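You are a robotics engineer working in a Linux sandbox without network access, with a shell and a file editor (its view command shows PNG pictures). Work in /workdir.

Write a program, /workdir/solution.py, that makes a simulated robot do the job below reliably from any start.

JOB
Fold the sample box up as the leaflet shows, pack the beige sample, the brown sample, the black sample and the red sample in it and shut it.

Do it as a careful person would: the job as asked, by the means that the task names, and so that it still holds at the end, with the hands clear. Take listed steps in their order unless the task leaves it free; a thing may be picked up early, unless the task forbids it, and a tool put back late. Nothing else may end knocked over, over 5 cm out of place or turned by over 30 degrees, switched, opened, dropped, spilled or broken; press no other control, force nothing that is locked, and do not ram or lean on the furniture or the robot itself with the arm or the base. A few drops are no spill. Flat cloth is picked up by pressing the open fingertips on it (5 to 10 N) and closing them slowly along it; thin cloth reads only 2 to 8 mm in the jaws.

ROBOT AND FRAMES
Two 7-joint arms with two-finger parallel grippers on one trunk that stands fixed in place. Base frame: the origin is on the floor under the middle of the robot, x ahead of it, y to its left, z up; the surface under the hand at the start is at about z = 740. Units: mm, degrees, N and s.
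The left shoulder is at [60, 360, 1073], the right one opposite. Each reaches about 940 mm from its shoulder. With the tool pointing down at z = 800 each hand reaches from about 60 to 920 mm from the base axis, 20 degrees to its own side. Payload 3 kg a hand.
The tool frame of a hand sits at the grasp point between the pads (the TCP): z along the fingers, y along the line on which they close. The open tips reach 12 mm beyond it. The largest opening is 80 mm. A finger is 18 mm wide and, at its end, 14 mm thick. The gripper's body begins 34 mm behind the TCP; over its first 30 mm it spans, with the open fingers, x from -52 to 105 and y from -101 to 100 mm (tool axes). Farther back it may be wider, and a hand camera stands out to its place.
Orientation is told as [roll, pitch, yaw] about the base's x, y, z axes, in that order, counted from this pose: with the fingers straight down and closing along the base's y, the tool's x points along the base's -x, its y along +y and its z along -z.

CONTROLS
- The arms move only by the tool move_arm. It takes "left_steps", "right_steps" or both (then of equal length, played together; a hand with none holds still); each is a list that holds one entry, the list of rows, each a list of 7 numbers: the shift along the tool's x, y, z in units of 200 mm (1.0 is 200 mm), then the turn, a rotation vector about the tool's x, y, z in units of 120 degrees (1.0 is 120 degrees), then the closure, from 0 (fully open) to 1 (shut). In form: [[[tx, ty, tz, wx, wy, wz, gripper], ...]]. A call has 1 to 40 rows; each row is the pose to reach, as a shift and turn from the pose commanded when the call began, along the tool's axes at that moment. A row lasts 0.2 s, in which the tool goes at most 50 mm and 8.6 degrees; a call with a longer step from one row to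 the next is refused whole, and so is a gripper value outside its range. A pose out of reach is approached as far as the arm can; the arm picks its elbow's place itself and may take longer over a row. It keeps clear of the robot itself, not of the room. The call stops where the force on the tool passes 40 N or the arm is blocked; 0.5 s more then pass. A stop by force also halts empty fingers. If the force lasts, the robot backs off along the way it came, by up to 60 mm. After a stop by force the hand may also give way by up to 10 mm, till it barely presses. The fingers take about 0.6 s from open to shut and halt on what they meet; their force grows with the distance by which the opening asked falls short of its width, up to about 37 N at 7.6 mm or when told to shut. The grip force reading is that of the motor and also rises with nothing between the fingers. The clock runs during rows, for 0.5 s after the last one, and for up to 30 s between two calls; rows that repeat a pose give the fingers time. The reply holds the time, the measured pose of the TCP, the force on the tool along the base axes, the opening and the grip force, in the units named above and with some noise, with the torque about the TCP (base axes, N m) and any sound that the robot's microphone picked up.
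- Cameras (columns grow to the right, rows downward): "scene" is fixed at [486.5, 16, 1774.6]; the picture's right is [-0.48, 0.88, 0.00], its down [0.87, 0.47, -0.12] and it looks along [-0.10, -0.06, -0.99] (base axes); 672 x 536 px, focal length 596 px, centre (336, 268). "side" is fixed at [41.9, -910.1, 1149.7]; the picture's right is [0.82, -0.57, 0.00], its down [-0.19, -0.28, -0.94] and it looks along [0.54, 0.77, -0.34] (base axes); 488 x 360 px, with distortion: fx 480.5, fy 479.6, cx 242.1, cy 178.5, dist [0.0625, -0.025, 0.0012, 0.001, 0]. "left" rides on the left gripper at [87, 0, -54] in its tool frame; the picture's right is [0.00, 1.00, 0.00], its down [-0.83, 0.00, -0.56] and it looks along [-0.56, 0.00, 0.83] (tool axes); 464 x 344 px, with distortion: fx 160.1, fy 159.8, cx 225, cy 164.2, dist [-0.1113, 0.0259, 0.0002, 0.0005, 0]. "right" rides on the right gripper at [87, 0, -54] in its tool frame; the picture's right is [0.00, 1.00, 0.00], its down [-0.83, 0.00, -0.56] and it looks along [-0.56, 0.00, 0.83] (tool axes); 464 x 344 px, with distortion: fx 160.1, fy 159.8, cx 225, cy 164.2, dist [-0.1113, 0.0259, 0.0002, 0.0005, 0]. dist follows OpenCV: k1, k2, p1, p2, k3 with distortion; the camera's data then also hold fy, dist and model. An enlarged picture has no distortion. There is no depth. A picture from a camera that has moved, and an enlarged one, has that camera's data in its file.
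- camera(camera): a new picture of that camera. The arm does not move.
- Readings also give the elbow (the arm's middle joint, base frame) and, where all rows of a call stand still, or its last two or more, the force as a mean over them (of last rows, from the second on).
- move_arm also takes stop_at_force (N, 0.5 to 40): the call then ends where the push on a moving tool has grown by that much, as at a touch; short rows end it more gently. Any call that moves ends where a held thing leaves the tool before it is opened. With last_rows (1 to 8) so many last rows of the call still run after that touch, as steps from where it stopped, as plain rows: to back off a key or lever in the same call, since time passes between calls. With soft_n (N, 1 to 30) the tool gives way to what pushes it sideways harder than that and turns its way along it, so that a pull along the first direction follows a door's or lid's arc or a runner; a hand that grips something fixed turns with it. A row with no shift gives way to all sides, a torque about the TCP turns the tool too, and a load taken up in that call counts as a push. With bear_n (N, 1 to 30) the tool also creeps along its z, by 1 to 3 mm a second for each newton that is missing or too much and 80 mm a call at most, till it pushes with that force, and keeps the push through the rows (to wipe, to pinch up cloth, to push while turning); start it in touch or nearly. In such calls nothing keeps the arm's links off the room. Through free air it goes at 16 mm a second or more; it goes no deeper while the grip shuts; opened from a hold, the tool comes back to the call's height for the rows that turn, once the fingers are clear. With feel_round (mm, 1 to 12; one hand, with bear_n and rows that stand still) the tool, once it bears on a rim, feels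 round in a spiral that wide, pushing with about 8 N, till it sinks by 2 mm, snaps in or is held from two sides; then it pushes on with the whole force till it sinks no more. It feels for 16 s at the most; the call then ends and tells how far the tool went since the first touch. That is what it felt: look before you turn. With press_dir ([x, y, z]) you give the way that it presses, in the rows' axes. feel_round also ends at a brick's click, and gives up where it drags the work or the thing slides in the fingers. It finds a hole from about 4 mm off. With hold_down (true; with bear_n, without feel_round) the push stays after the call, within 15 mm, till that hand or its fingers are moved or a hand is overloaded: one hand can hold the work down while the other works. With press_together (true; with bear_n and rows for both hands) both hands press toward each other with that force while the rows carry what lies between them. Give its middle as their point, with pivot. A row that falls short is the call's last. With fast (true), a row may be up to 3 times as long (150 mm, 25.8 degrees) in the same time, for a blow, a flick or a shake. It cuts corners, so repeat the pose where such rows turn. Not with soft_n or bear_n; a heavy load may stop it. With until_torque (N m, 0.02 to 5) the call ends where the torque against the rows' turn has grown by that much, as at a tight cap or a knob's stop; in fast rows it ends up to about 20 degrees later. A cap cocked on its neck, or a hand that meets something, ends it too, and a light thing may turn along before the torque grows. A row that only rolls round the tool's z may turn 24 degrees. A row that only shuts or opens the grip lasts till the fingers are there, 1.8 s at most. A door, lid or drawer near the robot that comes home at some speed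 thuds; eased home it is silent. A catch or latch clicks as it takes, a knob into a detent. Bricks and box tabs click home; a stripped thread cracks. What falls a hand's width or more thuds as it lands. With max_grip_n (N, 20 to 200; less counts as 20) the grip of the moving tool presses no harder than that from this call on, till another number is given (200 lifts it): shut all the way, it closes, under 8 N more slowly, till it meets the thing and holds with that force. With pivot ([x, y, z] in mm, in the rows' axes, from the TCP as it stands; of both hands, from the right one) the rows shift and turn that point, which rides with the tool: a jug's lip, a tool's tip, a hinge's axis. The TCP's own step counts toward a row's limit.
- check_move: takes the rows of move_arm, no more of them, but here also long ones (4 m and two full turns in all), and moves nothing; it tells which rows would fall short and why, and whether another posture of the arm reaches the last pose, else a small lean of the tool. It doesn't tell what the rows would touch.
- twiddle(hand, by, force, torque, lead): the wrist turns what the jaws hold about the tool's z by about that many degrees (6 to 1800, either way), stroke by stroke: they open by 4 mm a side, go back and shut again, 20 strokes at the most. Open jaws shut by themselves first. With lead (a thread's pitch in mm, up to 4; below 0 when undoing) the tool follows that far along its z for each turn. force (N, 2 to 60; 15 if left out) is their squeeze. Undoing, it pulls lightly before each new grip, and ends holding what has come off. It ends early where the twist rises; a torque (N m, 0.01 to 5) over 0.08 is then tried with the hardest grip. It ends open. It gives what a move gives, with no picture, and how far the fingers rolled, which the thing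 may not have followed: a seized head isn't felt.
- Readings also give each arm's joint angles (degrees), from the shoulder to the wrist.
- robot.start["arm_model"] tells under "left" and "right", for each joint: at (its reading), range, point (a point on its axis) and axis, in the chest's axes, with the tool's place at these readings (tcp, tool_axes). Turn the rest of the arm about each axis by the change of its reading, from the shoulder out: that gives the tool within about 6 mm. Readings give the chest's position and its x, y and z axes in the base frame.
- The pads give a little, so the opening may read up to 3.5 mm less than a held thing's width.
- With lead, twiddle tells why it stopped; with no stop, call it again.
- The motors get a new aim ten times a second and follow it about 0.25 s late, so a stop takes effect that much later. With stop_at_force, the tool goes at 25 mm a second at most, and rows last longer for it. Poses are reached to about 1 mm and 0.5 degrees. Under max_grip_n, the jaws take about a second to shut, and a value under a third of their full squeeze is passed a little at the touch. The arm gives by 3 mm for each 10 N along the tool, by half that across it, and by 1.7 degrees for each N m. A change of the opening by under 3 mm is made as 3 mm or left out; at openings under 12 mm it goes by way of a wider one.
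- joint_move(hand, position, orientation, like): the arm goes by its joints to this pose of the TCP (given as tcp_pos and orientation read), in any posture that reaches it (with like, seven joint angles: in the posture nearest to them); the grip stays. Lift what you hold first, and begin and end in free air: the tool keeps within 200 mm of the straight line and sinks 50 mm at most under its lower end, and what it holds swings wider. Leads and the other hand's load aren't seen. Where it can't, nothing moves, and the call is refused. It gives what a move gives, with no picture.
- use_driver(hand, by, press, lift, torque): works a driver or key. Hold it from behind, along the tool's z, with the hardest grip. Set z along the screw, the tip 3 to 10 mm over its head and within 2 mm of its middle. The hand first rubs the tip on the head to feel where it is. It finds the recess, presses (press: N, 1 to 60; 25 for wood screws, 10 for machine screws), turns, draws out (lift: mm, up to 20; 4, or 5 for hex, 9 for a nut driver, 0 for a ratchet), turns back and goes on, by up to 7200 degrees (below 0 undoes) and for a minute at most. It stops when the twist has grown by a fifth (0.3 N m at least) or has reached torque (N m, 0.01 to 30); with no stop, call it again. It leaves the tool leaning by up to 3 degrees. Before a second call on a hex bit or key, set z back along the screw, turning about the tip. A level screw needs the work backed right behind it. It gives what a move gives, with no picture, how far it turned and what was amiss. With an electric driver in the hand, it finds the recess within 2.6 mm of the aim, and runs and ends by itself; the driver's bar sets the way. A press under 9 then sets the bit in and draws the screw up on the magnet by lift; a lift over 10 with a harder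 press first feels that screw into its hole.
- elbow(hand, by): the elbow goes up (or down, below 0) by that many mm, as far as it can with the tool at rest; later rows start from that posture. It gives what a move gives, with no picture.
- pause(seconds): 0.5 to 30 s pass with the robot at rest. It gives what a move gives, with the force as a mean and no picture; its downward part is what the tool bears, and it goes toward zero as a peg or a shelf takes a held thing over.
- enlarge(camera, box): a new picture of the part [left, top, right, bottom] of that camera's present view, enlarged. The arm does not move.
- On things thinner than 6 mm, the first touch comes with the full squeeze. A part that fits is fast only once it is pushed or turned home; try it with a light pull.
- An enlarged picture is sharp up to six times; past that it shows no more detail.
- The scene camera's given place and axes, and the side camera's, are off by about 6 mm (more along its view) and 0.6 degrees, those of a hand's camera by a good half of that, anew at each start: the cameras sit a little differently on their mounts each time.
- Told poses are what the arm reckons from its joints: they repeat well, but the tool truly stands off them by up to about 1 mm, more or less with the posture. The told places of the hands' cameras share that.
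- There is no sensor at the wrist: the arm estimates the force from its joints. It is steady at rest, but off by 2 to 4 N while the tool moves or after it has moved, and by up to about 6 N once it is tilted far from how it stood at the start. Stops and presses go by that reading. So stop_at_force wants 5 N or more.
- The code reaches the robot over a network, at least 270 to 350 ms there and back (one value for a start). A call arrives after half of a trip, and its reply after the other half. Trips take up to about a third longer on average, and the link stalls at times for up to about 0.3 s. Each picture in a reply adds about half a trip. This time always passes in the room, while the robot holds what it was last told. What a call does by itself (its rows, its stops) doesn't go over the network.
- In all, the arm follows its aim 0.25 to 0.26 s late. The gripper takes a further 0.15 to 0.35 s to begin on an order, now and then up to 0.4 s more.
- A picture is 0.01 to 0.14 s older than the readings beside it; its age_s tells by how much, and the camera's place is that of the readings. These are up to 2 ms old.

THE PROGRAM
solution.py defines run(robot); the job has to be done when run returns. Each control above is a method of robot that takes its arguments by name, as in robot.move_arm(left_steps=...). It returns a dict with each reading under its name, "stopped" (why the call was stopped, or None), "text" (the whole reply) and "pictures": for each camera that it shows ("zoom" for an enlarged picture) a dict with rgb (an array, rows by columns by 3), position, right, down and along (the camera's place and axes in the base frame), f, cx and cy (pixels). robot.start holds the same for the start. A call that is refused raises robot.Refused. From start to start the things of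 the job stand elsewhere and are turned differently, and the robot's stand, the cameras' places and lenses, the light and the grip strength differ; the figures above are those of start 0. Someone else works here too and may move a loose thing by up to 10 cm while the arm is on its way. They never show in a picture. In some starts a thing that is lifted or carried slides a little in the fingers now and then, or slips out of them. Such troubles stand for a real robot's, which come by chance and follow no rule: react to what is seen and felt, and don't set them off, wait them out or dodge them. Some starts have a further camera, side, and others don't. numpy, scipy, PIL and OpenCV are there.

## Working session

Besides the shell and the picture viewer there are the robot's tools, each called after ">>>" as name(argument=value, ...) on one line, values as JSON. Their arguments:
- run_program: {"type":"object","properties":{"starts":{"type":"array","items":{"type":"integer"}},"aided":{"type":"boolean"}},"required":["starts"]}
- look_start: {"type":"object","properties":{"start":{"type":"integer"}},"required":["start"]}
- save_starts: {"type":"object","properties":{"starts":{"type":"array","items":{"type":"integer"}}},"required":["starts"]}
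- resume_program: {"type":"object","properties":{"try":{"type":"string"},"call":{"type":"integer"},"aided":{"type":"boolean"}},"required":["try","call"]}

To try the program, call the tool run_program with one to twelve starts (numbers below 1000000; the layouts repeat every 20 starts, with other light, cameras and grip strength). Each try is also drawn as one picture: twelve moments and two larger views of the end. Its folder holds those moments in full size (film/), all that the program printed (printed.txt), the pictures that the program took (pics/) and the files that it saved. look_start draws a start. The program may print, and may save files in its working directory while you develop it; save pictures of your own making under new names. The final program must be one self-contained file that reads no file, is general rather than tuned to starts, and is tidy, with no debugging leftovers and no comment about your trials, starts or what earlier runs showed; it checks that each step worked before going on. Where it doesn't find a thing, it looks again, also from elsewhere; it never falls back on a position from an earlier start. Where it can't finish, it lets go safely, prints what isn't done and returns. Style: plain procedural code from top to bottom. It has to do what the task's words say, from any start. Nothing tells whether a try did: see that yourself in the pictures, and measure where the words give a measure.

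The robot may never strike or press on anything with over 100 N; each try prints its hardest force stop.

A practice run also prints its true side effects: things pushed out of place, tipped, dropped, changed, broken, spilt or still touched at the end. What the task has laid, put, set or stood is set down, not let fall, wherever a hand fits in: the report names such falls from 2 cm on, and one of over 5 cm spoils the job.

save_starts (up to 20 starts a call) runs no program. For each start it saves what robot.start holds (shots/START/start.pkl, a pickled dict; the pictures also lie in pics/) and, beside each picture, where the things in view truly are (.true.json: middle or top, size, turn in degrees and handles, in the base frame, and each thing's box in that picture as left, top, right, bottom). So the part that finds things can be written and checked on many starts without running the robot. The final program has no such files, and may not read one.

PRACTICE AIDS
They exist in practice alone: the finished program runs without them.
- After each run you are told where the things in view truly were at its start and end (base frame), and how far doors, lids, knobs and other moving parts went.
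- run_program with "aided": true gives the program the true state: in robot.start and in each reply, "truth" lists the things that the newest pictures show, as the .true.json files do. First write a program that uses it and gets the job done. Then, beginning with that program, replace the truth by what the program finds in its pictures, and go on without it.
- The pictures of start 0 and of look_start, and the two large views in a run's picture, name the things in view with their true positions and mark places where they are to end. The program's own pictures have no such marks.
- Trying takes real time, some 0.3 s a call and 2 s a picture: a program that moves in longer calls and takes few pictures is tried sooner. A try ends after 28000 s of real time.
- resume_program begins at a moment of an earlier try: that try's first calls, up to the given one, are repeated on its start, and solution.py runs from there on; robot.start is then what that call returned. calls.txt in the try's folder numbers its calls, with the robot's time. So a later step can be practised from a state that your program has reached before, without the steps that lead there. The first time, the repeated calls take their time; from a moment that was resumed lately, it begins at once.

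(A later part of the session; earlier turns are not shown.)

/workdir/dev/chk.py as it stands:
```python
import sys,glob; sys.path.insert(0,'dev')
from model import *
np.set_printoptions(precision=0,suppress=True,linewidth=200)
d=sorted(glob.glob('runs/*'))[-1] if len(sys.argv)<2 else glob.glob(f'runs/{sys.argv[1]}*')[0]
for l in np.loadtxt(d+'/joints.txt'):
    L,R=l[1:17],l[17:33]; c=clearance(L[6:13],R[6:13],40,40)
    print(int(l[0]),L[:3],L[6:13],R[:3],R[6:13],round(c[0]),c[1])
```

```bash
cd /workdir; python3 dev/chk.py 018; cat runs/018_start18/log.txt | cut -c1-260
```

```text
1 [ 579.  321. 1033.] [  2.  -2.   2. 127.   0.  55.   4.] [ 632. -214.  872.] [-20.  27.  34. 120. -18.  36. -52.] 362 Lhand-R5
2 [ 579.  321. 1033.] [  2.  -2.   2. 127.   0.  55.   4.] [ 632. -214.  872.] [-20.  27.  34. 120. -18.  36. -52.] 362 Lhand-R5
3 [525. -32. 872.] [  7.  35.  35. 106. -18.  55.  37.] [ 632. -214.  872.] [-20.  27.  34. 120. -18.  36. -52.] 25 Lhand-Rhand2
4 [525. -32. 761.] [ 12.  47.  28. 104. -24.  46.  39.] [ 632. -214.  872.] [-20.  27.  34. 120. -18.  36. -52.] 29 Lhand-Rhand1
5 [526. -32. 756.] [ 13.  47.  28. 104. -24.  45.  39.] [ 631. -214.  872.] [-20.  27.  34. 120. -18.  36. -52.] 30 Lhand-Rhand1
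6 [526. -32. 756.] [ 13.  47.  28. 104. -24.  45.  39.] [ 631. -214.  872.] [-20.  27.  34. 120. -18.  36. -52.] 30 Lhand-Rhand1
7 [526. -32. 756.] [ 13.  47.  28. 104. -24.  44.  39.] [ 631. -214.  872.] [-20.  27.  34. 120. -18.  36. -52.] 30 Lhand-Rhand1
8 [526. -32. 756.] [ 13.  47.  27. 104. -24.  44.  39.] [ 636. -215.  759.] [-13.  42.  24. 116. -26.  26. -47.] 25 Lhand-Rhand2
9 [526. -32. 756.] [ 13.  47.  27. 104. -24.  44.  39.] [ 636. -215.  754.] [-12.  42.  24. 115. -26.  25. -47.] 24 Lhand-Rhand2
10 [526. -32. 756.] [ 13.  47.  28. 104. -24.  44.  39.] [ 630. -213.  753.] [-12.  42.  24. 116. -27.  25. -46.] 23 Lhand-Rhand2
11 [525. -32. 756.] [ 13.  47.  28. 104. -24.  44.  39.] [ 614. -210.  785.] [-14.  36.  26. 122. -25.  26. -46.] 25 Lhand-Rhand2
12 [525. -32. 756.] [ 13.  47.  28. 104. -24.  44.  39.] [ 634. -214.  758.] [-12.  42.  24. 116. -26.  26. -47.] 23 Lhand-Rhand2
13 [525. -32. 756.] [ 13.  47.  28. 104. -24.  44.  39.] [ 594. -205.  787.] [-14.  34.  27. 125. -25.  24. -45.] 24 Lhand-Rhand2
14 [525. -32. 756.] [ 13.  47.  28. 104. -24.  44.  39.] [ 559. -196.  779.] [-12.  32.  26. 131. -26.  19. -42.] 7 Lhand-Rhand4
15 [525. -32. 756.] [ 13.  47.  28. 104. -24.  44.  39.] [ 559. -196.  778.] [-12.  32.  26. 131. -26.  19. -42.] 7 Lhand-Rhand4
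16 [525. -32. 756.] [ 13.  47.  28. 104. -24.  44.  39.] [ 609. -209.  834.] [-18.  29.  31. 124. -20.  30. -49.] 25 Lhand-Rhand1
17 [526. -32. 756.] [ 13.  47.  28. 104. -24.  44.  39.] [ 336. -141.  758.] [ 23.  20.   4. 160. -42.  -4.  -8.] 40 Lhand-Rhand1
18 [526. -32. 756.] [ 13.  47.  28. 104. -24.  44.  39.] [ 337. -141.  748.] [ 27.  23.  -1. 159. -42.  -7.  -8.] 39 Lhand-Rhand1
19 [526. -32. 756.] [ 13.  47.  27. 104. -24.  44.  39.] [ 344. -143.  749.] [ 24.  23.   1. 158. -42.  -6.  -9.] 36 Lhand-Rhand1
20 [527. -33. 756.] [ 13.  47.  27. 104. -24.  44.  40.] [ 359. -147.  778.] [  7.  17.  17. 159. -38.   2. -15.] 28 Lhand-Rhand2
21 [527. -32. 756.] [ 13.  47.  27. 104. -24.  44.  40.] [ 340. -141.  751.] [ 27.  22.  -1. 159. -42.  -6.  -7.] 39 Lhand-Rhand1
22 [527. -33. 756.] [ 13.  47.  27. 104. -24.  44.  40.] [ 380. -151.  783.] [  1.  18.  22. 157. -36.   4. -19.] 22 Lhand-Rhand2
23 [527. -33. 756.] [ 13.  47.  27. 104. -24.  44.  40.] [ 416. -159.  772.] [ -1.  22.  20. 152. -36.   6. -22.] 21 Lhand-Rhand2
24 [527. -33. 756.] [ 13.  47.  27. 104. -24.  44.  40.] [ 417. -159.  772.] [ -1.  22.  20. 152. -36.   5. -22.] 21 Lhand-Rhand2
25 [527. -33. 756.] [ 13.  47.  27. 104. -24.  44.  40.] [ 366. -147.  827.] [-23.   7.  53. 163. -13.  10. -34.] 27 Lhand-Rhand1
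26 [527. -33. 756.] [ 13.  47.  27. 104. -24.  44.  40.] [ 365. -203.  778.] [ -86.  -26.  128.  156.   84.   22. -113.] 29 L5-R5
27 [536. -23. 757.] [ 12.  47.  27. 104. -24.  42.  40.] [ 426. -211.  778.] [-106.  -24.  140.  150.   67.   20. -105.] 16 L5-R5
28 [537. -23. 757.] [ 12.  47.  27. 104. -24.  43.  39.] [ 433. -190.  832.] [-92. -15. 124. 153.  47.  22. -89.] 46 L5-R5
29 [537. -23. 757.] [ 12.  47.  27. 104. -24.  43.  39.] [ 592. -256.  778.] [-125.  -40.  138.  124.   58.   35. -107.] 33 L6-R5
30 [537. -23. 757.] [ 12.  47.  27. 104. -24.  43.  39.] [ 552. -190.  778.] [-136.  -30.  159.  131.   40.   23.  -89.] 1 L5-R5
31 [537. -23. 757.] [ 12.  47.  27. 104. -24.  43.  39.] [ 536. -211.  831.] [-120.  -23.  140.  136.   42.   29.  -91.] 32 L5-R5
32 [537. -23. 757.] [ 12.  47.  27. 104. -24.  43.  39.] [ 532. -265.  872.] [-118.  -14.  131.  141.   31.   31.  -90.] 95 Lhand-Rhand4
33 [556.  81. 872.] [ -3.  28.  33. 116. -15.  50.  27.] [ 531. -266.  872.] [-118.  -14.  131.  141.   31.   31.  -90.] 142 Lhand-R5
34 [661.  10. 872.] [  1.  44.  34.  93. -25.  49. -54.] [ 531. -266.  872.] [-118.  -14.  131.  141.   31.   31.  -90.] 124 L5-R5
35 [660.  10. 872.] [  1.  44.  34.  93. -25.  49. -54.] [ 531. -266.  872.] [-118.  -14.  131.  141.   31.   31.  -90.] 123 L5-R5
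36 [660.  10. 872.] [  1.  44.  34.  93. -25.  49. -54.] [ 534. -217.  872.] [-18.  17.  33. 132.  -8.  44.  28.] 99 Lhand-Rhand2
37 [660.  10. 872.] [  1.  44.  34.  93. -25.  49. -54.] [ 534. -217.  872.] [-18.  17.  33. 132.  -8.  44.  28.] 98 Lhand-Rhand2
38 [660.  10. 872.] [  1.  44.  34.  93. -25.  49. -54.] [ 534. -217.  760.] [-11.  33.  24. 129. -18.  32.  34.] 99 Lhand-Rhand3
39 [660.  10. 872.] [  1.  44.  34.  93. -25.  49. -54.] [ 534. -217.  756.] [-10.  33.  24. 129. -19.  31.  34.] 100 Lhand-Rhand3
40 [660.  10. 872.] [  1.  44.  34.  93. -25.  49. -54.] [ 534. -217.  756.] [-10.  33.  24. 129. -19.  31.  34.] 100 Lhand-Rhand3
41 [660.  10. 872.] [  1.  44.  34.  93. -25.  49. -54.] [ 534. -217.  756.] [-10.  33.  23. 129. -19.  31.  35.] 100 Lhand-Rhand3
42 [674. -16. 779.] [  8.  57.  29.  83. -28.  46. -52.] [ 534. -217.  756.] [-10.  33.  23. 129. -19.  31.  35.] 84 Lhand-Rhand2
43 [615. -64. 779.] [ 12.  54.  29.  90. -29.  42. -45.] [ 533. -219.  756.] [-10.  33.  23. 129. -19.  30.  35.] 13 Lhand-Rhand2
44 [607. -40. 832.] [  7.  45.  32.  98. -26.  43. -47.] [ 533. -219.  756.] [-10.  33.  23. 129. -19.  30.  35.] 38 Lhand-Rhand2
45 [442.  12. 779.] [  8.  32.  29. 133. -32.  20. -34.] [ 533. -219.  756.] [-10.  33.  23. 129. -19.  30.  35.] 90 Lhand-Rhand2
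46 [490. -46. 780.] [ 11.  40.  30. 117. -32.  28. -34.] [ 535. -219.  756.] [-10.  33.  23. 129. -19.  30.  35.] 36 Lhand-Rhand2
47 [501. -23. 833.] [  4.  33.  35. 121. -27.  32. -39.] [ 535. -219.  756.] [-10.  33.  23. 129. -19.  30.  35.] 51 Lhand-Rhand2
48 [519.  98. 872.] [-15.  20.  42. 133. -17.  31. -57.] [ 535. -219.  756.] [-10.  33.  23. 129. -19.  30.  35.] 200 L7-Rhand
49 [520.  97. 872.] [-15.  20.  42. 133. -17.  32. -57.] [ 532. -218.  824.] [-14.  23.  29. 132. -12.  38.  31.] 161 Lhand-Rhand2
[1] jm 2.6 L F[ 0.6  1.8 -1.4] R tip[150.  -55.4 119.6] err[ 0.  -0.4 -0.4] F[1.4 0.7 0.2] w79.9 g0 |   box[0. 0. 1.] dy0 tilt0 | 
[2] grip 5.1 L F[ 0.5  1.8 -1.4] R tip[149.8 -55.2 119.7] err[-0.2 -0.2 -0.3] F[1.5 0.7 0.3] w0.0 g19 |   box[0. 0. 1.] dy0 tilt0 | 
[3] jm 7.4 L tip[ -0.1  94.8 119.7] err[-0.2 -0.2 -0.3] F[-0.2  0.1 -0.7] w79.9 g0 R F[1.2 0.1 0.1] |   box[0. 0. 1.] dy0 tilt0 | 
[4] low 9.1 L tip[ 0.1 94.6  9.1] err[ 0.1 -0.4  0.4] F[-0.1 -0.7 -1.5] w79.9 g0 R F[ 1.1 -0.8 -0.3] |   box[0. 0. 1.] dy0 tilt0 | 
[5] in 11.0 L tip[ 1.  94.6  4.2] err[ 0.9 -0.4  8.9] F[-6.8  2.4 18.9] w79.9 g0 R F[ 1.2 -0.6 -0.4] |   box[ 1.2 -0.7  1. ] dy0 tilt0 | 
[6] bear 12.7 L tip[ 1.3 94.5  4.1] err[0. 0. 0.] F[-10.5   4.3  28.4] w79.9 g0 R F[ 1.1 -0.7 -0.3] |   box[ 1.2 -0.7  1. ] dy0 tilt0 | 
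[7] ease 14.4 L tip[ 1.3 94.4  3.9] err[0. 0. 0.] F[-1.9 -1.  29. ] w79.9 g0 R F[ 1.2 -0.6 -0.9] |   box[ 1.2 -0.7  1. ] dy0 tilt0 | 
[8] over 16.0 L F[-2.3 -1.1 30. ] R tip[154.6 -55.4   6.6] err[-0.  -0.4  0.6] F[1.7 0.1 0. ] w0.0 g19 |   box[ 1.2 -0.7  1. ] dy0 tilt0 | 
[9] table 17.7 L F[-1.8 -1.2 29. ] R tip[154.4 -54.8   1.5] err[0. 0. 0.] F[ 0.9 -0.2 -0.7] w0.0 g19 |   box[ 1.2 -0.7  1. ] dy0 tilt0 | stopped in row 4 (right hand): the force on the tool changed by as much as was asked; the 
[10] edge 19.6 L F[-2.1 -0.8 29.4] R tip[148.1 -54.7   1.3] err[0. 0. 0.] F[1.8 0.  0.1] w0.0 g19 |   box[ 1.2 -0.7  1. ] dy0 tilt0 | stopped in row 5 (right hand): the force on the tool changed by as much as was asked; the 
hinge 87.08478705773192
[11] p1 22.8 L F[-2.7 -0.7 29. ] R tip[132.2 -56.1  32.9] err[ 3.3 -1.1  0.6] F[ 7.  -0.3 -0.3] w0.0 g19 | sF=46  box[ 0.2 -1.   1. ] dy0 tilt0 | 
[12] rel 25.1 L F[-2.4 -0.9 28.3] R tip[152.4 -55.2   5.5] err[ 0.4 -0.2 -0. ] F[1.  0.1 0.2] w0.0 g19 | sF=20  box[ 0.2 -1.   1. ] dy0 tilt0 | 
[13] p2 28.8 L F[-2.7 -0.8 28.9] R tip[110.9 -55.4  35.2] err[ 1.2 -0.4 -0.7] F[ 4.4  1.  -1.6] w0.0 g19 | sF=77  box[ 0.2 -1.   1. ] dy0 tilt0 | 
[14] top 31.8 L F[-2.3 -0.8 28.4] R tip[ 74.8 -55.2  26.8] err[ 2.8 -0.2  4.1] F[5.5 1.1 5.5] w0.0 g19 | sF=136 efF=-3 ebF=-3  box[ 0.2 -1.   1. ] dy0 tilt0 | 
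[15] pause 38.7 L F[-2.4 -0.8 28.5] R F[5.1 1.  4.9] | sF=137 efF=-6 ebF=-6  box[ 0.2 -1.   1. ] dy0 tilt0 | 
[16] rel 41.4 L F[-2.4 -0.8 28.6] R tip[126.8 -55.6  81.5] err[ 0.7 -0.7 -0. ] F[ 0.6  0.6 -2.3] w0.0 g19 | sF=80  box[ 0.2 -1.   1. ] dy0 tilt0 | 
[17] over 44.7 L F[-1.9 -1.6 28. ] R tip[-154.5  -55.6    6. ] err[ 0.1 -0.6  0. ] F[ 1.3 -0.3  0. ] w0.0 g18 | sF=80  box[ 0.2 -1.   1. ] dy0 tilt0 | 
[18] table 46.4 L F[-2.7  0.7 26.9] R tip[-153.8  -55.6   -4.4] err[ 0.8 -0.6  0.6] F[0.  0.2 0.2] w0.0 g19 | sF=80  box[ 0.2 -1.   1. ] dy0 tilt0 | 
[19] edge 48.6 L F[-2.5  0.9 27.9] R tip[-146.1  -56.    -3.4] err[0. 0. 0.] F[-0.2  0.5 -0.9] w0.0 g20 | sF=80  box[ 1.5 -1.7  1. ] dy0 tilt0 | stopped in row 6 (right hand): the force on the tool changed by as much as was asked; the 
hinge 85.08629706261996
[20] p1 51.6 L F[-1.8 -0.2 28.1] R tip[-130.6  -56.3   25.7] err[-3.8 -1.3 -0.7] F[-7.1 -3.6  0.9] w0.0 g19 | sF=80 sN=41  box[ 3.4 -1.2  1. ] dy1 tilt0 | 
[21] rel 54.0 L F[-2.3 -0.4 28.8] R tip[-150.4  -54.7   -0.9] err[-0.4  0.3 -0.5] F[ 0.7  0.3 -0.3] w0.0 g19 | sF=80 sN=16  box[ 3.4 -1.2  1. ] dy1 tilt0 | 
[22] p2 57.7 L F[-1.5 -0.8 27.7] R tip[-109.5  -54.7   30.9] err[-1.8  0.3  0.9] F[-4.7 -0.   4.4] w0.0 g19 | sF=80 sN=74  box[ 3.4 -1.2  1. ] dy1 tilt0 | 
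[23] top 60.8 L F[-1.1 -0.9 27.6] R tip[-72.7 -54.   20.3] err[-2.8  1.   3.5] F[-6.9  0.7 10.7] w0.0 g19 | sF=80 sN=141 efN=-12 ebN=-12  box[ 3.4 -1.2  1. ] dy1 tilt0 | 
[24] pause 67.6 L F[-0.9 -0.8 27.6] R F[-5.  1.  9.] | sF=80 sN=143 efN=-20 ebN=-20  box[ 3.4 -1.2  1. ] dy1 tilt0 | 
[25] rel 70.3 L F[-1.7 -0.2 28.5] R tip[-124.6  -54.3   75. ] err[-0.6  0.6 -0.6] F[0.7 0.7 0. ] w0.0 g19 | sF=80 sN=84 efN=-7 ebN=-7  box[ 3.4 -1.2  1. ] dy1 tilt0 | 
[26] at ear 72.9 L F[-0.6 -0.5 27.7] R tip[-116.6 -105.8   25.8] err[-0.2  0.6 -1.2] F[0.8 0.5 1.3] w0.0 g19 | sF=80 sN=84 efN=-7 ebN=-7  box[0. 0. 1.] dy0 tilt0 | 
[27] eartop 76.3 L F[ 1.2  0.4 -1.5] R tip[ -56.  -100.4   26. ] err[0. 0. 0.] F[ 0.6 -0.1  1. ] w0.0 g19 | sF=80 sN=92 efN=-7 ebN=13  box[30.  21.3  2. ] dy5 tilt0 | stopped in row 9 (left hand): the force on the tool passed its limit at 42 N (the readings ri
[28] rel 78.6 L F[ 0.6  0.  -0.9] R tip[-53.7 -78.3  79.8] err[-0.7 -0.1 -0.2] F[ 1.6  0.2 -1.5] w0.0 g19 | sF=80 sN=84 efN=-7 ebN=10  box[36.9 27.   2. ] dy6 tilt0 | 
[29] at ear 81.1 L F[-0.6  0.2 -0.2] R tip[ 115.9 -106.3   26.1] err[-0.5  0.1 -0.9] F[ 0.4 -0.  -0.5] w0.0 g19 | sN=84 efN=-7  box[37.1 26.   2. ] dy6 tilt0 | 
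[30] eartop 86.0 L F[-0.4 -0.2 -1.4] R tip[ 62.6 -51.   26.5] err[-1.5  0.3 -0.5] F[ 1.  -0.9  0. ] w0.0 g19 | sF=80 sN=84 efN=-7 ebN=10  box[37.1 26.   2. ] dy6 tilt0 | 
[31] rel 88.2 L F[-0.5 -0.  -2.7] R tip[ 51.9 -74.9  79.4] err[-1.2 -0.  -0.6] F[ 0.8  0.6 -2.5] w0.0 g19 | sN=84 efN=-7 ebN=10  box[37.1 26.   2. ] dy6 tilt0 | 
[32] away 89.9 L F[-0.7  0.3 -3. ] R tip[  59.4 -129.2  119.8] err[-0.6  0.8 -0.2] F[ 0.4  1.1 -0.3] w0.0 g19 | sF=80 sN=84 efN=-7  box[37.1 26.   2. ] dy6 tilt0 | 
[33] away 92.2 L tip[  3.9 212.4 119.8] err[ 3.8 12.6 -0.2] F[ 0.2 -0.1 -2.2] w78.5 g0 R F[ 0.7  0.3 -1. ] | efN=-7 ebN=10  box[37.1 26.   2. ] dy6 tilt0 | 
[34] jm 95.2 L tip[100.6 129.8 120.1] err[ 0.6 -0.2  0.1] F[-0.2 -0.4 -1.8] w78.5 g0 R F[ 0.7  0.3 -0.6] | sF=80 ebN=10  box[0. 0. 2.] dy0 tilt0 | 
[35] grip 97.7 L tip[100.2 130.1 119.8] err[ 0.2  0.  -0.2] F[-0.8 -0.5 -2.2] w0.0 g18 R F[ 0.7  0.3 -0.5] | sF=80 ebN=10  box[0. 0. 2.] dy0 tilt0 | 
[36] jm 101.6 L F[-0.6 -0.4 -1.3] R tip[  -0.2 -109.8  120.3] err[-0.2  0.2  0.3] F[ 1.4  0.1 -0.4] w0.0 g19 | sF=80 sN=84 ebN=10  box[0. 0. 2.] dy0 tilt0 | 
[37] grip 103.9 L F[-0.8 -0.4 -1.3] R tip[  -0.2 -109.9  120.3] err[-0.2  0.1  0.3] F[ 1.3 -0.  -0.3] w79.9 g0 | sF=80 sN=84 ebN=10  box[0. 0. 2.] dy0 tilt0 | 
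[38] low 105.6 L F[-0.5 -0.3 -1.5] R tip[   0.  -109.7    8.7] err[ 0.1  0.3 -0. ] F[1.3 0.5 0.7] w79.9 g0 | sF=80 sN=84 ebN=10  box[0. 0. 2.] dy0 tilt0 | 
[39] in 107.3 L F[-0.1 -0.6 -1.8] R tip[   0.5 -109.6    4.4] err[0.5 0.4 6.7] F[-6.2 -3.3 18. ] w79.9 g0 | sF=80 sN=84 ebN=10  box[1.  0.1 1. ] dy0 tilt0 | 
[40] bear 109.0 L F[-0.2 -0.6 -1.7] R tip[   0.6 -109.5    4.4] err[0. 0. 0.] F[-6.  -1.4 20.3] w79.9 g0 | sF=80 sN=84 ebN=10  box[1.  0.1 1. ] dy0 tilt0 | 
[41] ease 110.7 L F[-0.2 -0.6 -1.7] R tip[   0.7 -109.5    4.3] err[0. 0. 0.] F[-1.3 -1.3 21.1] w79.9 g0 | sF=80 sN=84 ebN=10  box[1.  0.1 1. ] dy0 tilt0 | 
[42] at ear 112.4 L tip[116.6 106.   27.4] err[ 0.2 -0.5  0.4] F[-1.7 -0.2 -0.4] w0.0 g18 R F[-0.1 -0.5 18.1] | sF=80 ebN=10  box[1.  0.1 1. ] dy0 tilt0 | 
[43] eartop 116.8 L tip[63.9 51.6 27.3] err[-0.3  0.2  0.3] F[-0.8  0.9 -1.5] w0.0 g17 R F[-1.8 -6.4 20. ] | sF=71 efF=162 ebN=10  box[-3.6 -3.5  1. ] dy2 tilt0 | 
[44] rel 119.0 L tip[52.8 74.5 79.9] err[-0.4 -0.4 -0.1] F[ 0.7  1.  -1.6] w0.0 g18 R F[-1.7 -6.1 20.3] | sF=71 efF=88 ebN=10  box[-3.6 -3.5  1. ] dy1 tilt0 | 
[45] at ear 121.7 L tip[-117.4  106.    27.1] err[-1.  -0.5  0.1] F[ 0.4  0.6 -1. ] w0.0 g17 R F[-0.9 -5.3 18.7] | sN=84 efN=-4 ebN=10  box[-3.6 -3.5  1. ] dy1 tilt0 | 
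[46] eartop 126.0 L tip[-62.3  54.   27.5] err[-0.4  0.2  0.5] F[ 0.3  1.5 -1.4] w0.0 g17 R F[ 2.  -3.7 20.1] | sN=79 efF=88 efN=156 ebN=10  box[ 1.4 -2.9  1. ] dy0 tilt0 | 
[47] rel 128.3 L tip[-53.6  77.8  80.6] err[-0.6 -0.5  0.6] F[-0.7 -0.2 -3.2] w0.0 g17 R F[ 2.  -3.8 20. ] | sN=76 efF=88 efN=84 ebN=10  box[ 1.4 -2.9  1. ] dy0 tilt0 | 
[48] away 130.4 L tip[-51.1 200.2 119.7] err[-1.1  0.2 -0.3] F[ 0.4 -0.8 -2.2] w0.0 g18 R F[ 2.1 -4.1 19.6] | sF=71 sN=76 ebN=10  box[ 1.4 -2.9  1. ] dy0 tilt0 | 
[49] away 132.0 L F[ 0.7  0.2 -1.7] R tip[  -2.  -110.4   71.7] err[-2.6 -0.9 -8.5] F[ 1.7  0.8 -1.4] w79.9 g0 | sF=71 sN=76 efN=84 ebN=10  box[ 0.4 -3.   1. ] dy0 tilt0 | 
[50] shot ears  | sF=71 sN=76 efN=84 ebN=10  box[ 0.4 -3.   1. ] dy0 tilt0 | 
[51] shot ears  | sF=71 sN=76 efN=84 ebN=10  box[ 0.4 -3.   1. ] dy0 tilt0 | 
```

View /tmp/leaf.png

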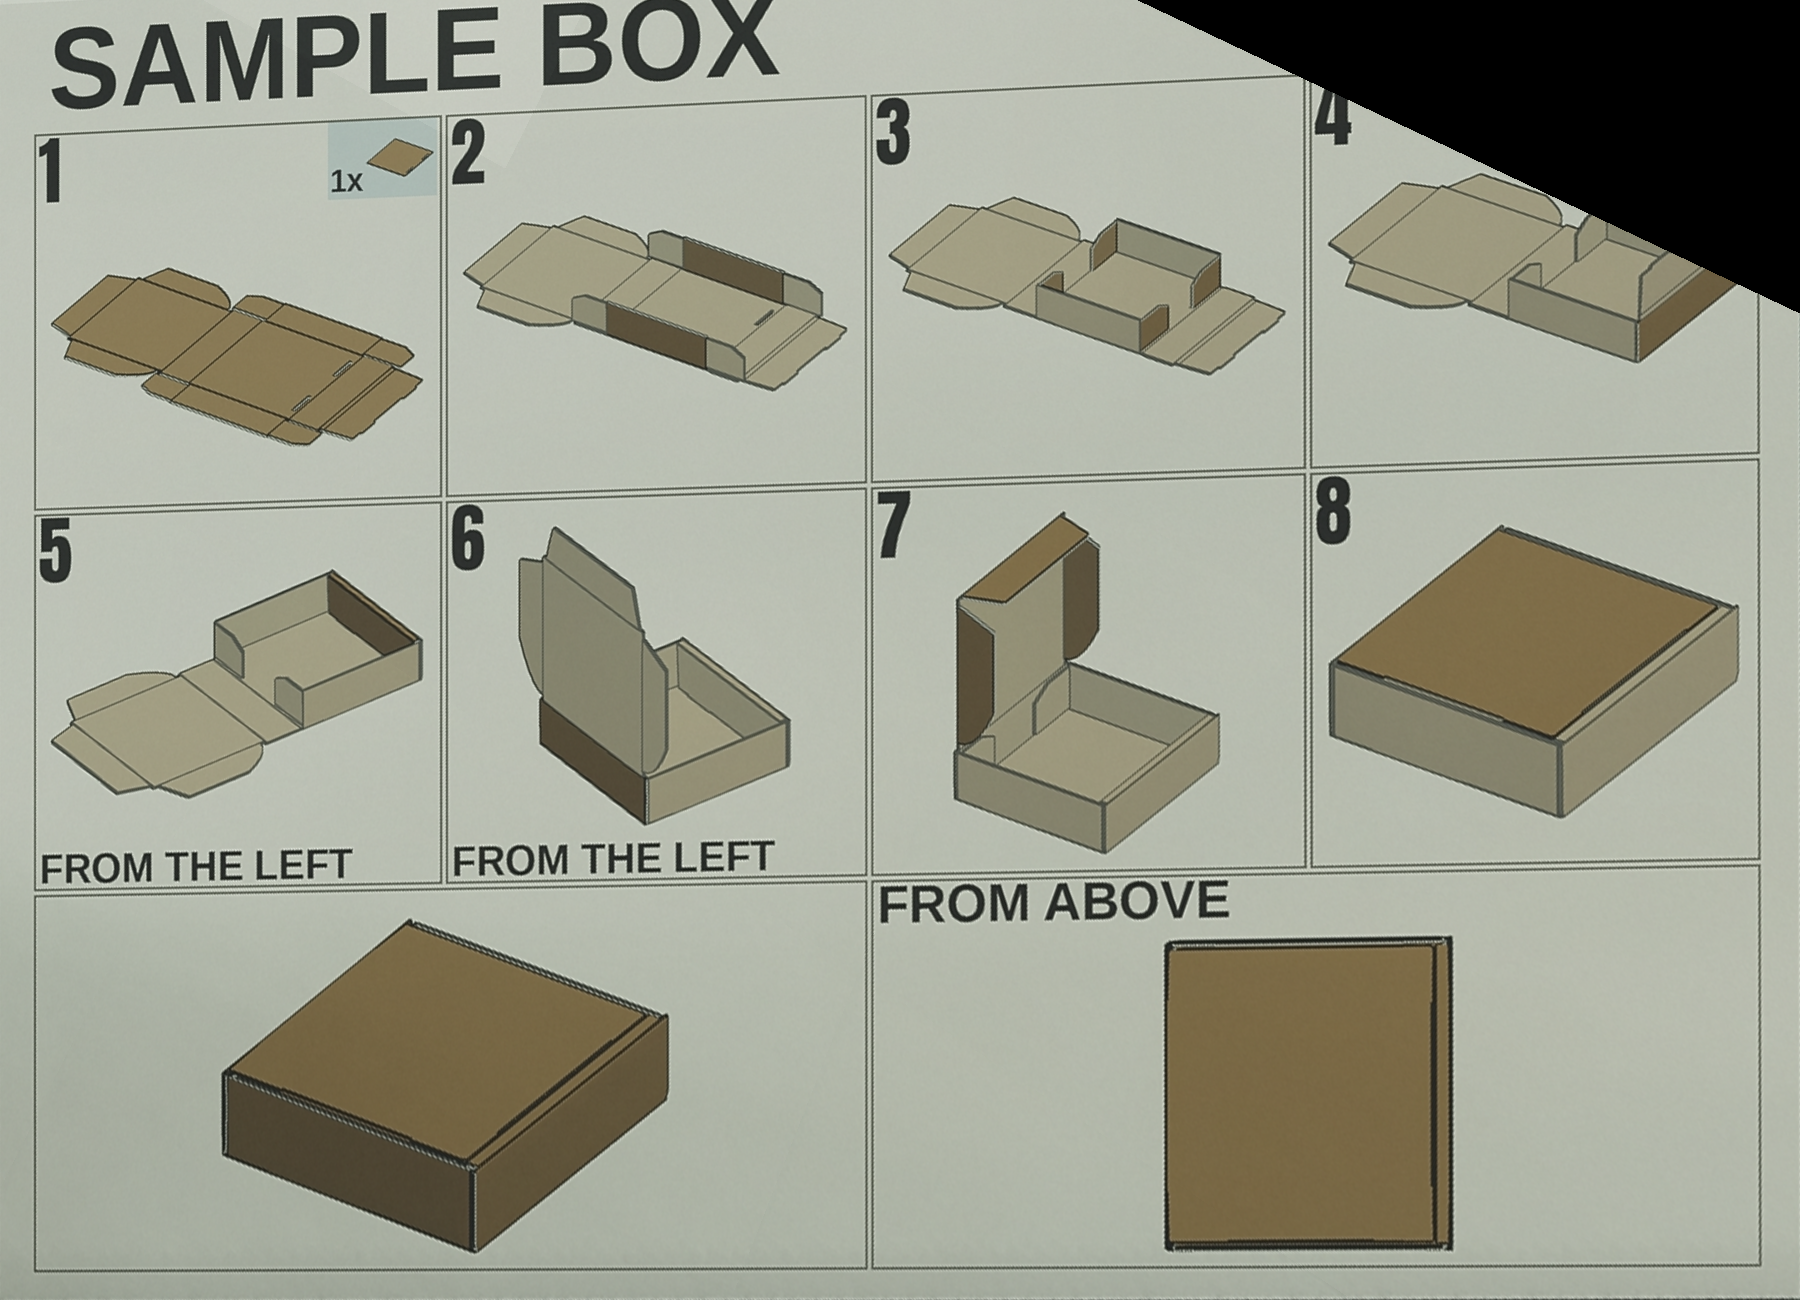

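View /workdir/start0/pics/000_scene.png

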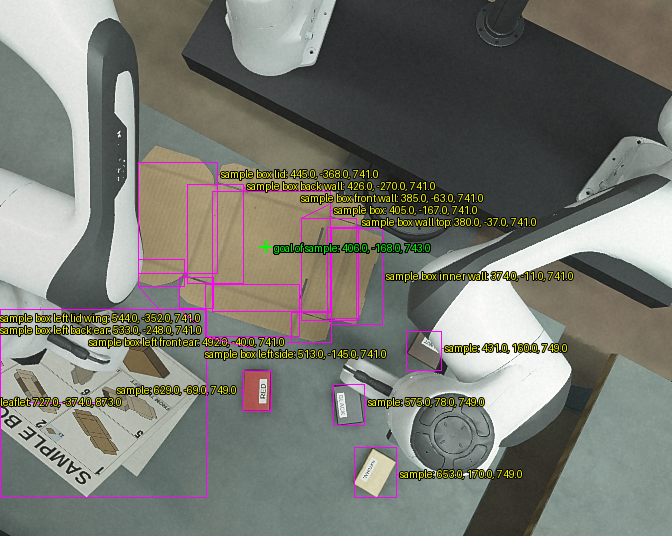

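View /tmp/tops.png

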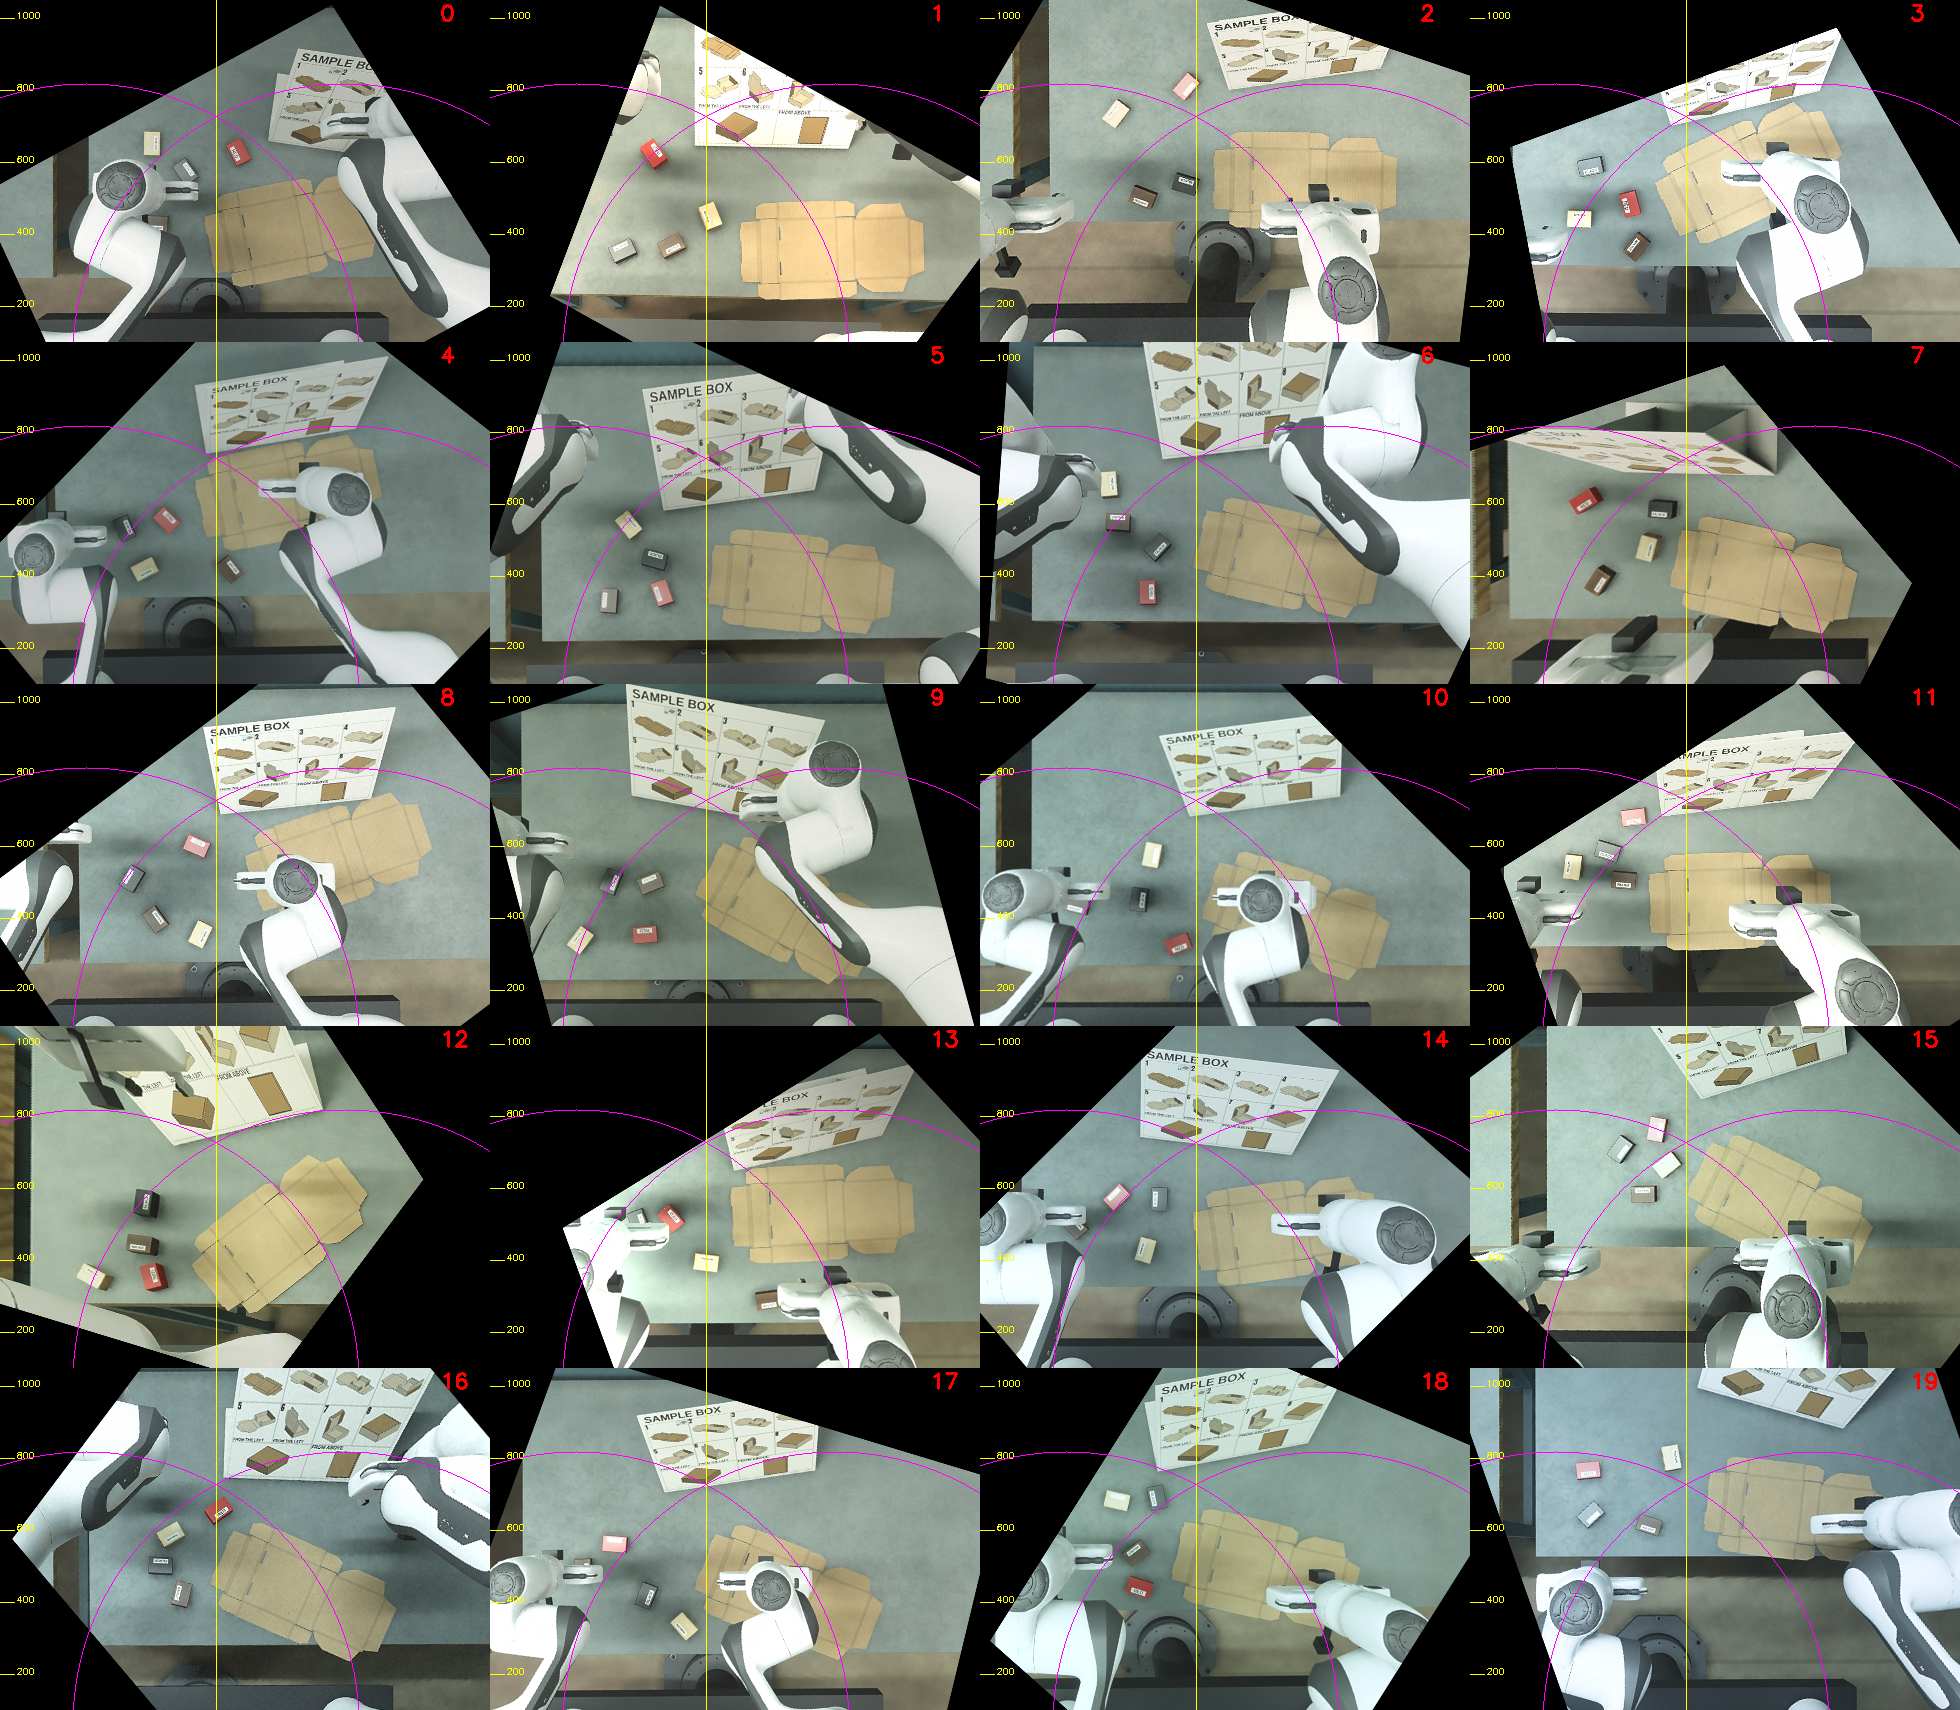

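```bash
cd /workdir; cat dev/tops.py; cat dev/view.py; python3 - <<'E'
import json,glob
for i in range(20):
    T={}
    Sm={}
    for f in glob.glob(f'shots/{i}/pics/*.true.json'):
        d=json.load(open(f))
        d=d if isinstance(d,list) else d.get('things',d)
        for t in d:
            if t['name']=='sample': Sm[tuple(t['centre'])]=t
            else: T[t['name']]=t
    b=T['sample box']; l=T.get('leaflet')
    print(i,b['centre'][:2],b['yaw']-180,'leaf',l and (l['centre'],l['yaw'],l['size']),[ (k[0],k[1],v['yaw']) for k,v in Sm.items()],[k for k in T if not k.startswith('sample') and k not in('leaflet','goal of sample')])
E
```

```text
import pickle, json, numpy as np, cv2
def proj(p,X):
    d=X-p['position']; z=d@p['along']; x=d@p['right']/z; y=d@p['down']/z
    if 'dist' in p:
        k1,k2,p1,p2,k3=p['dist']; r=x*x+y*y; f=1+k1*r+k2*r*r
        x,y=x*f+2*p1*x*y+p2*(r+2*x*x), y*f+p1*(r+2*y*y)+2*p2*x*y
    return p['cx']+p['f']*x, p['cy']+p.get('fy',p['f'])*y
s=0.36
tiles=[]
for i in range(20):
    d=pickle.load(open(f'shots/{i}/start.pkl','rb')); p=d['pictures']['scene']
    Y,X=np.meshgrid(np.arange(600,-760,-1/s),np.arange(1050,100,-1/s))
    u,v=proj(p,np.stack([X,Y,np.full_like(X,740)],-1))
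    im=cv2.remap(p['rgb'],u.astype('f4'),v.astype('f4'),cv2.INTER_LINEAR)[...,::-1].copy()
    px=lambda x,y:(int((600-y)*s),int((1050-x)*s))
    for x in range(200,1001,200): cv2.line(im,px(x,600),px(x,560),(0,255,255),1); cv2.putText(im,str(x),px(x,555),0,0.3,(0,255,255))
    cv2.line(im,px(100,0),px(1050,0),(0,255,255),1)
    for sy in (360,-360): cv2.circle(im,px(60,sy),int(760*s),(255,0,255),1)
    cv2.putText(im,str(i),(440,20),0,0.7,(0,0,255),2)
    tiles.append(im)
M=np.vstack([np.hstack(tiles[k:k+4]) for k in range(0,20,4)]); cv2.imwrite('/tmp/tops.png',M)
import sys,glob,os
from PIL import Image, ImageDraw
d=sorted(glob.glob('/workdir/runs/*'))[-1] if len(sys.argv)<2 or sys.argv[1]=='-' else glob.glob(f'/workdir/runs/{sys.argv[1]}*')[0]
fs=sorted(glob.glob(d+'/v[0-9]*.png'))
if len(sys.argv)>2: fs=eval('fs['+sys.argv[2]+']')
n=len(fs); c=min(n,4 if n>6 else 3); W,H=(488,360)
M=Image.new('RGB',(W*c,H*((n+c-1)//c)))
for i,f in enumerate(fs):
    im=Image.open(f).convert('RGB').resize((W,H),Image.LANCZOS); ImageDraw.Draw(im).text((4,4),os.path.basename(f),fill='yellow',stroke_width=1,stroke_fill='black'); M.paste(im,((i%c)*W,(i//c)*H))
M.save('/tmp/v.png'); print(d,n)
0 [405.0, -167.0] -349.0 leaf ([727.0, -374.0, 873.0], -98.0, [420.0, 193.0, 265.0]) [(653.0, 170.0, -1.0), (431.0, 160.0, -92.0), (575.0, 78.0, 35.0), (629.0, -69.0, -152.0)] []
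1 [358.0, -285.0] -357.0 leaf ([734.0, -181.0, 873.0], -90.0, [420.0, 193.0, 265.0]) [(443.0, -17.0, -157.0), (361.0, 87.0, -63.0), (345.0, 220.0, 116.0), (609.0, 140.0, 37.0)] []
2 [542.0, -235.0] -1.0 leaf None [(728.0, 211.0, 142.0), (499.0, 140.0, -111.0), (535.0, 24.0, 73.0), (801.0, 21.0, -41.0)] []
3 [562.0, -94.0] -335.0 leaf ([858.0, -122.0, 873.0], -77.0, [420.0, 193.0, 265.0]) [(462.0, 308.0, 89.0), (385.0, 152.0, 142.0), (603.0, 279.0, -78.0), (502.0, 170.0, -165.0)] []
4 [608.0, -133.0] -349.0 leaf ([855.0, -166.0, 873.0], -81.0, [420.0, 193.0, 265.0]) [(411.0, 203.0, -64.0), (406.0, -32.0, 37.0), (525.0, 257.0, 22.0), (546.0, 141.0, 45.0)] []
5 [388.0, -197.0] -6.0 leaf ([706.0, -84.0, 873.0], -83.0, [420.0, 193.0, 265.0]) [(542.0, 206.0, 38.0), (336.0, 262.0, 175.0), (448.0, 137.0, 74.0), (356.0, 118.0, -160.0)] []
6 [465.0, -190.0] -13.0 leaf None [(649.0, 236.0, 5.0), (547.0, 210.0, 87.0), (480.0, 102.0, -43.0), (355.0, 128.0, 2.0)] []
7 [410.0, -145.0] -12.0 leaf None [(483.0, 99.0, -15.0), (392.0, 235.0, -33.0), (588.0, 62.0, -95.0), (612.0, 271.0, -58.0)] []
8 [550.0, -262.0] -342.0 leaf ([805.0, -201.0, 873.0], -85.0, [420.0, 193.0, 265.0]) [(358.0, 60.0, -27.0), (400.0, 184.0, 35.0), (514.0, 247.0, 149.0), (602.0, 67.0, 66.0)] []
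9 [447.0, -175.0] -29.0 leaf ([791.0, -28.0, 873.0], -100.0, [420.0, 193.0, 265.0]) [(339.0, 335.0, 143.0), (494.0, 144.0, 112.0), (498.0, 252.0, -22.0), (353.0, 159.0, 95.0)] []
10 [433.0, -218.0] -18.0 leaf None [(584.0, 112.0, -11.0), (447.0, 320.0, -104.0), (462.0, 149.0, -7.0), (339.0, 40.0, -68.0)] []
11 [454.0, -85.0] -358.0 leaf ([809.0, -133.0, 873.0], -83.0, [420.0, 193.0, 265.0]) [(551.0, 307.0, 173.0), (514.0, 168.0, -95.0), (594.0, 212.0, -107.0), (687.0, 142.0, -83.0)] []
12 [433.0, -136.0] -321.0 leaf ([855.0, -78.0, 873.0], -76.0, [420.0, 193.0, 265.0]) [(347.0, 308.0, 61.0), (435.0, 181.0, -97.0), (547.0, 171.0, -8.0), (347.0, 150.0, 15.0)] []
13 [531.0, -254.0] -357.0 leaf None [(401.0, 0.0, 82.0), (296.0, -169.0, -83.0), (512.0, 185.0, 21.0), (522.0, 97.0, 40.0)] []
14 [477.0, -167.0] -352.0 leaf None [(431.0, 154.0, 164.0), (498.0, 349.0, 42.0), (571.0, 116.0, 178.0), (577.0, 233.0, 134.0)] []
15 [568.0, -189.0] -26.0 leaf None [(656.0, 59.0, 128.0), (576.0, 125.0, 91.0), (699.0, 187.0, -36.0), (754.0, 88.0, -10.0)] []
16 [447.0, -182.0] -24.0 leaf ([829.0, -237.0, 873.0], -92.0, [420.0, 193.0, 265.0]) [(580.0, 124.0, -61.0), (417.0, 94.0, 166.0), (496.0, 151.0, 87.0), (647.0, -9.0, -55.0)] []
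17 [467.0, -171.0] -21.0 leaf None [(358.0, 53.0, -139.0), (510.0, 329.0, 1.0), (441.0, 157.0, -22.0), (583.0, 243.0, 85.0)] []
18 [500.0, -123.0] -14.0 leaf None [(681.0, 218.0, 77.0), (537.0, 168.0, 127.0), (688.0, 109.0, -169.0), (444.0, 159.0, -108.0)] []
19 [660.0, -255.0] -7.0 leaf None [(799.0, 26.0, 10.0), (615.0, 87.0, -107.0), (643.0, 247.0, -47.0), (765.0, 253.0, -84.0)] []
```

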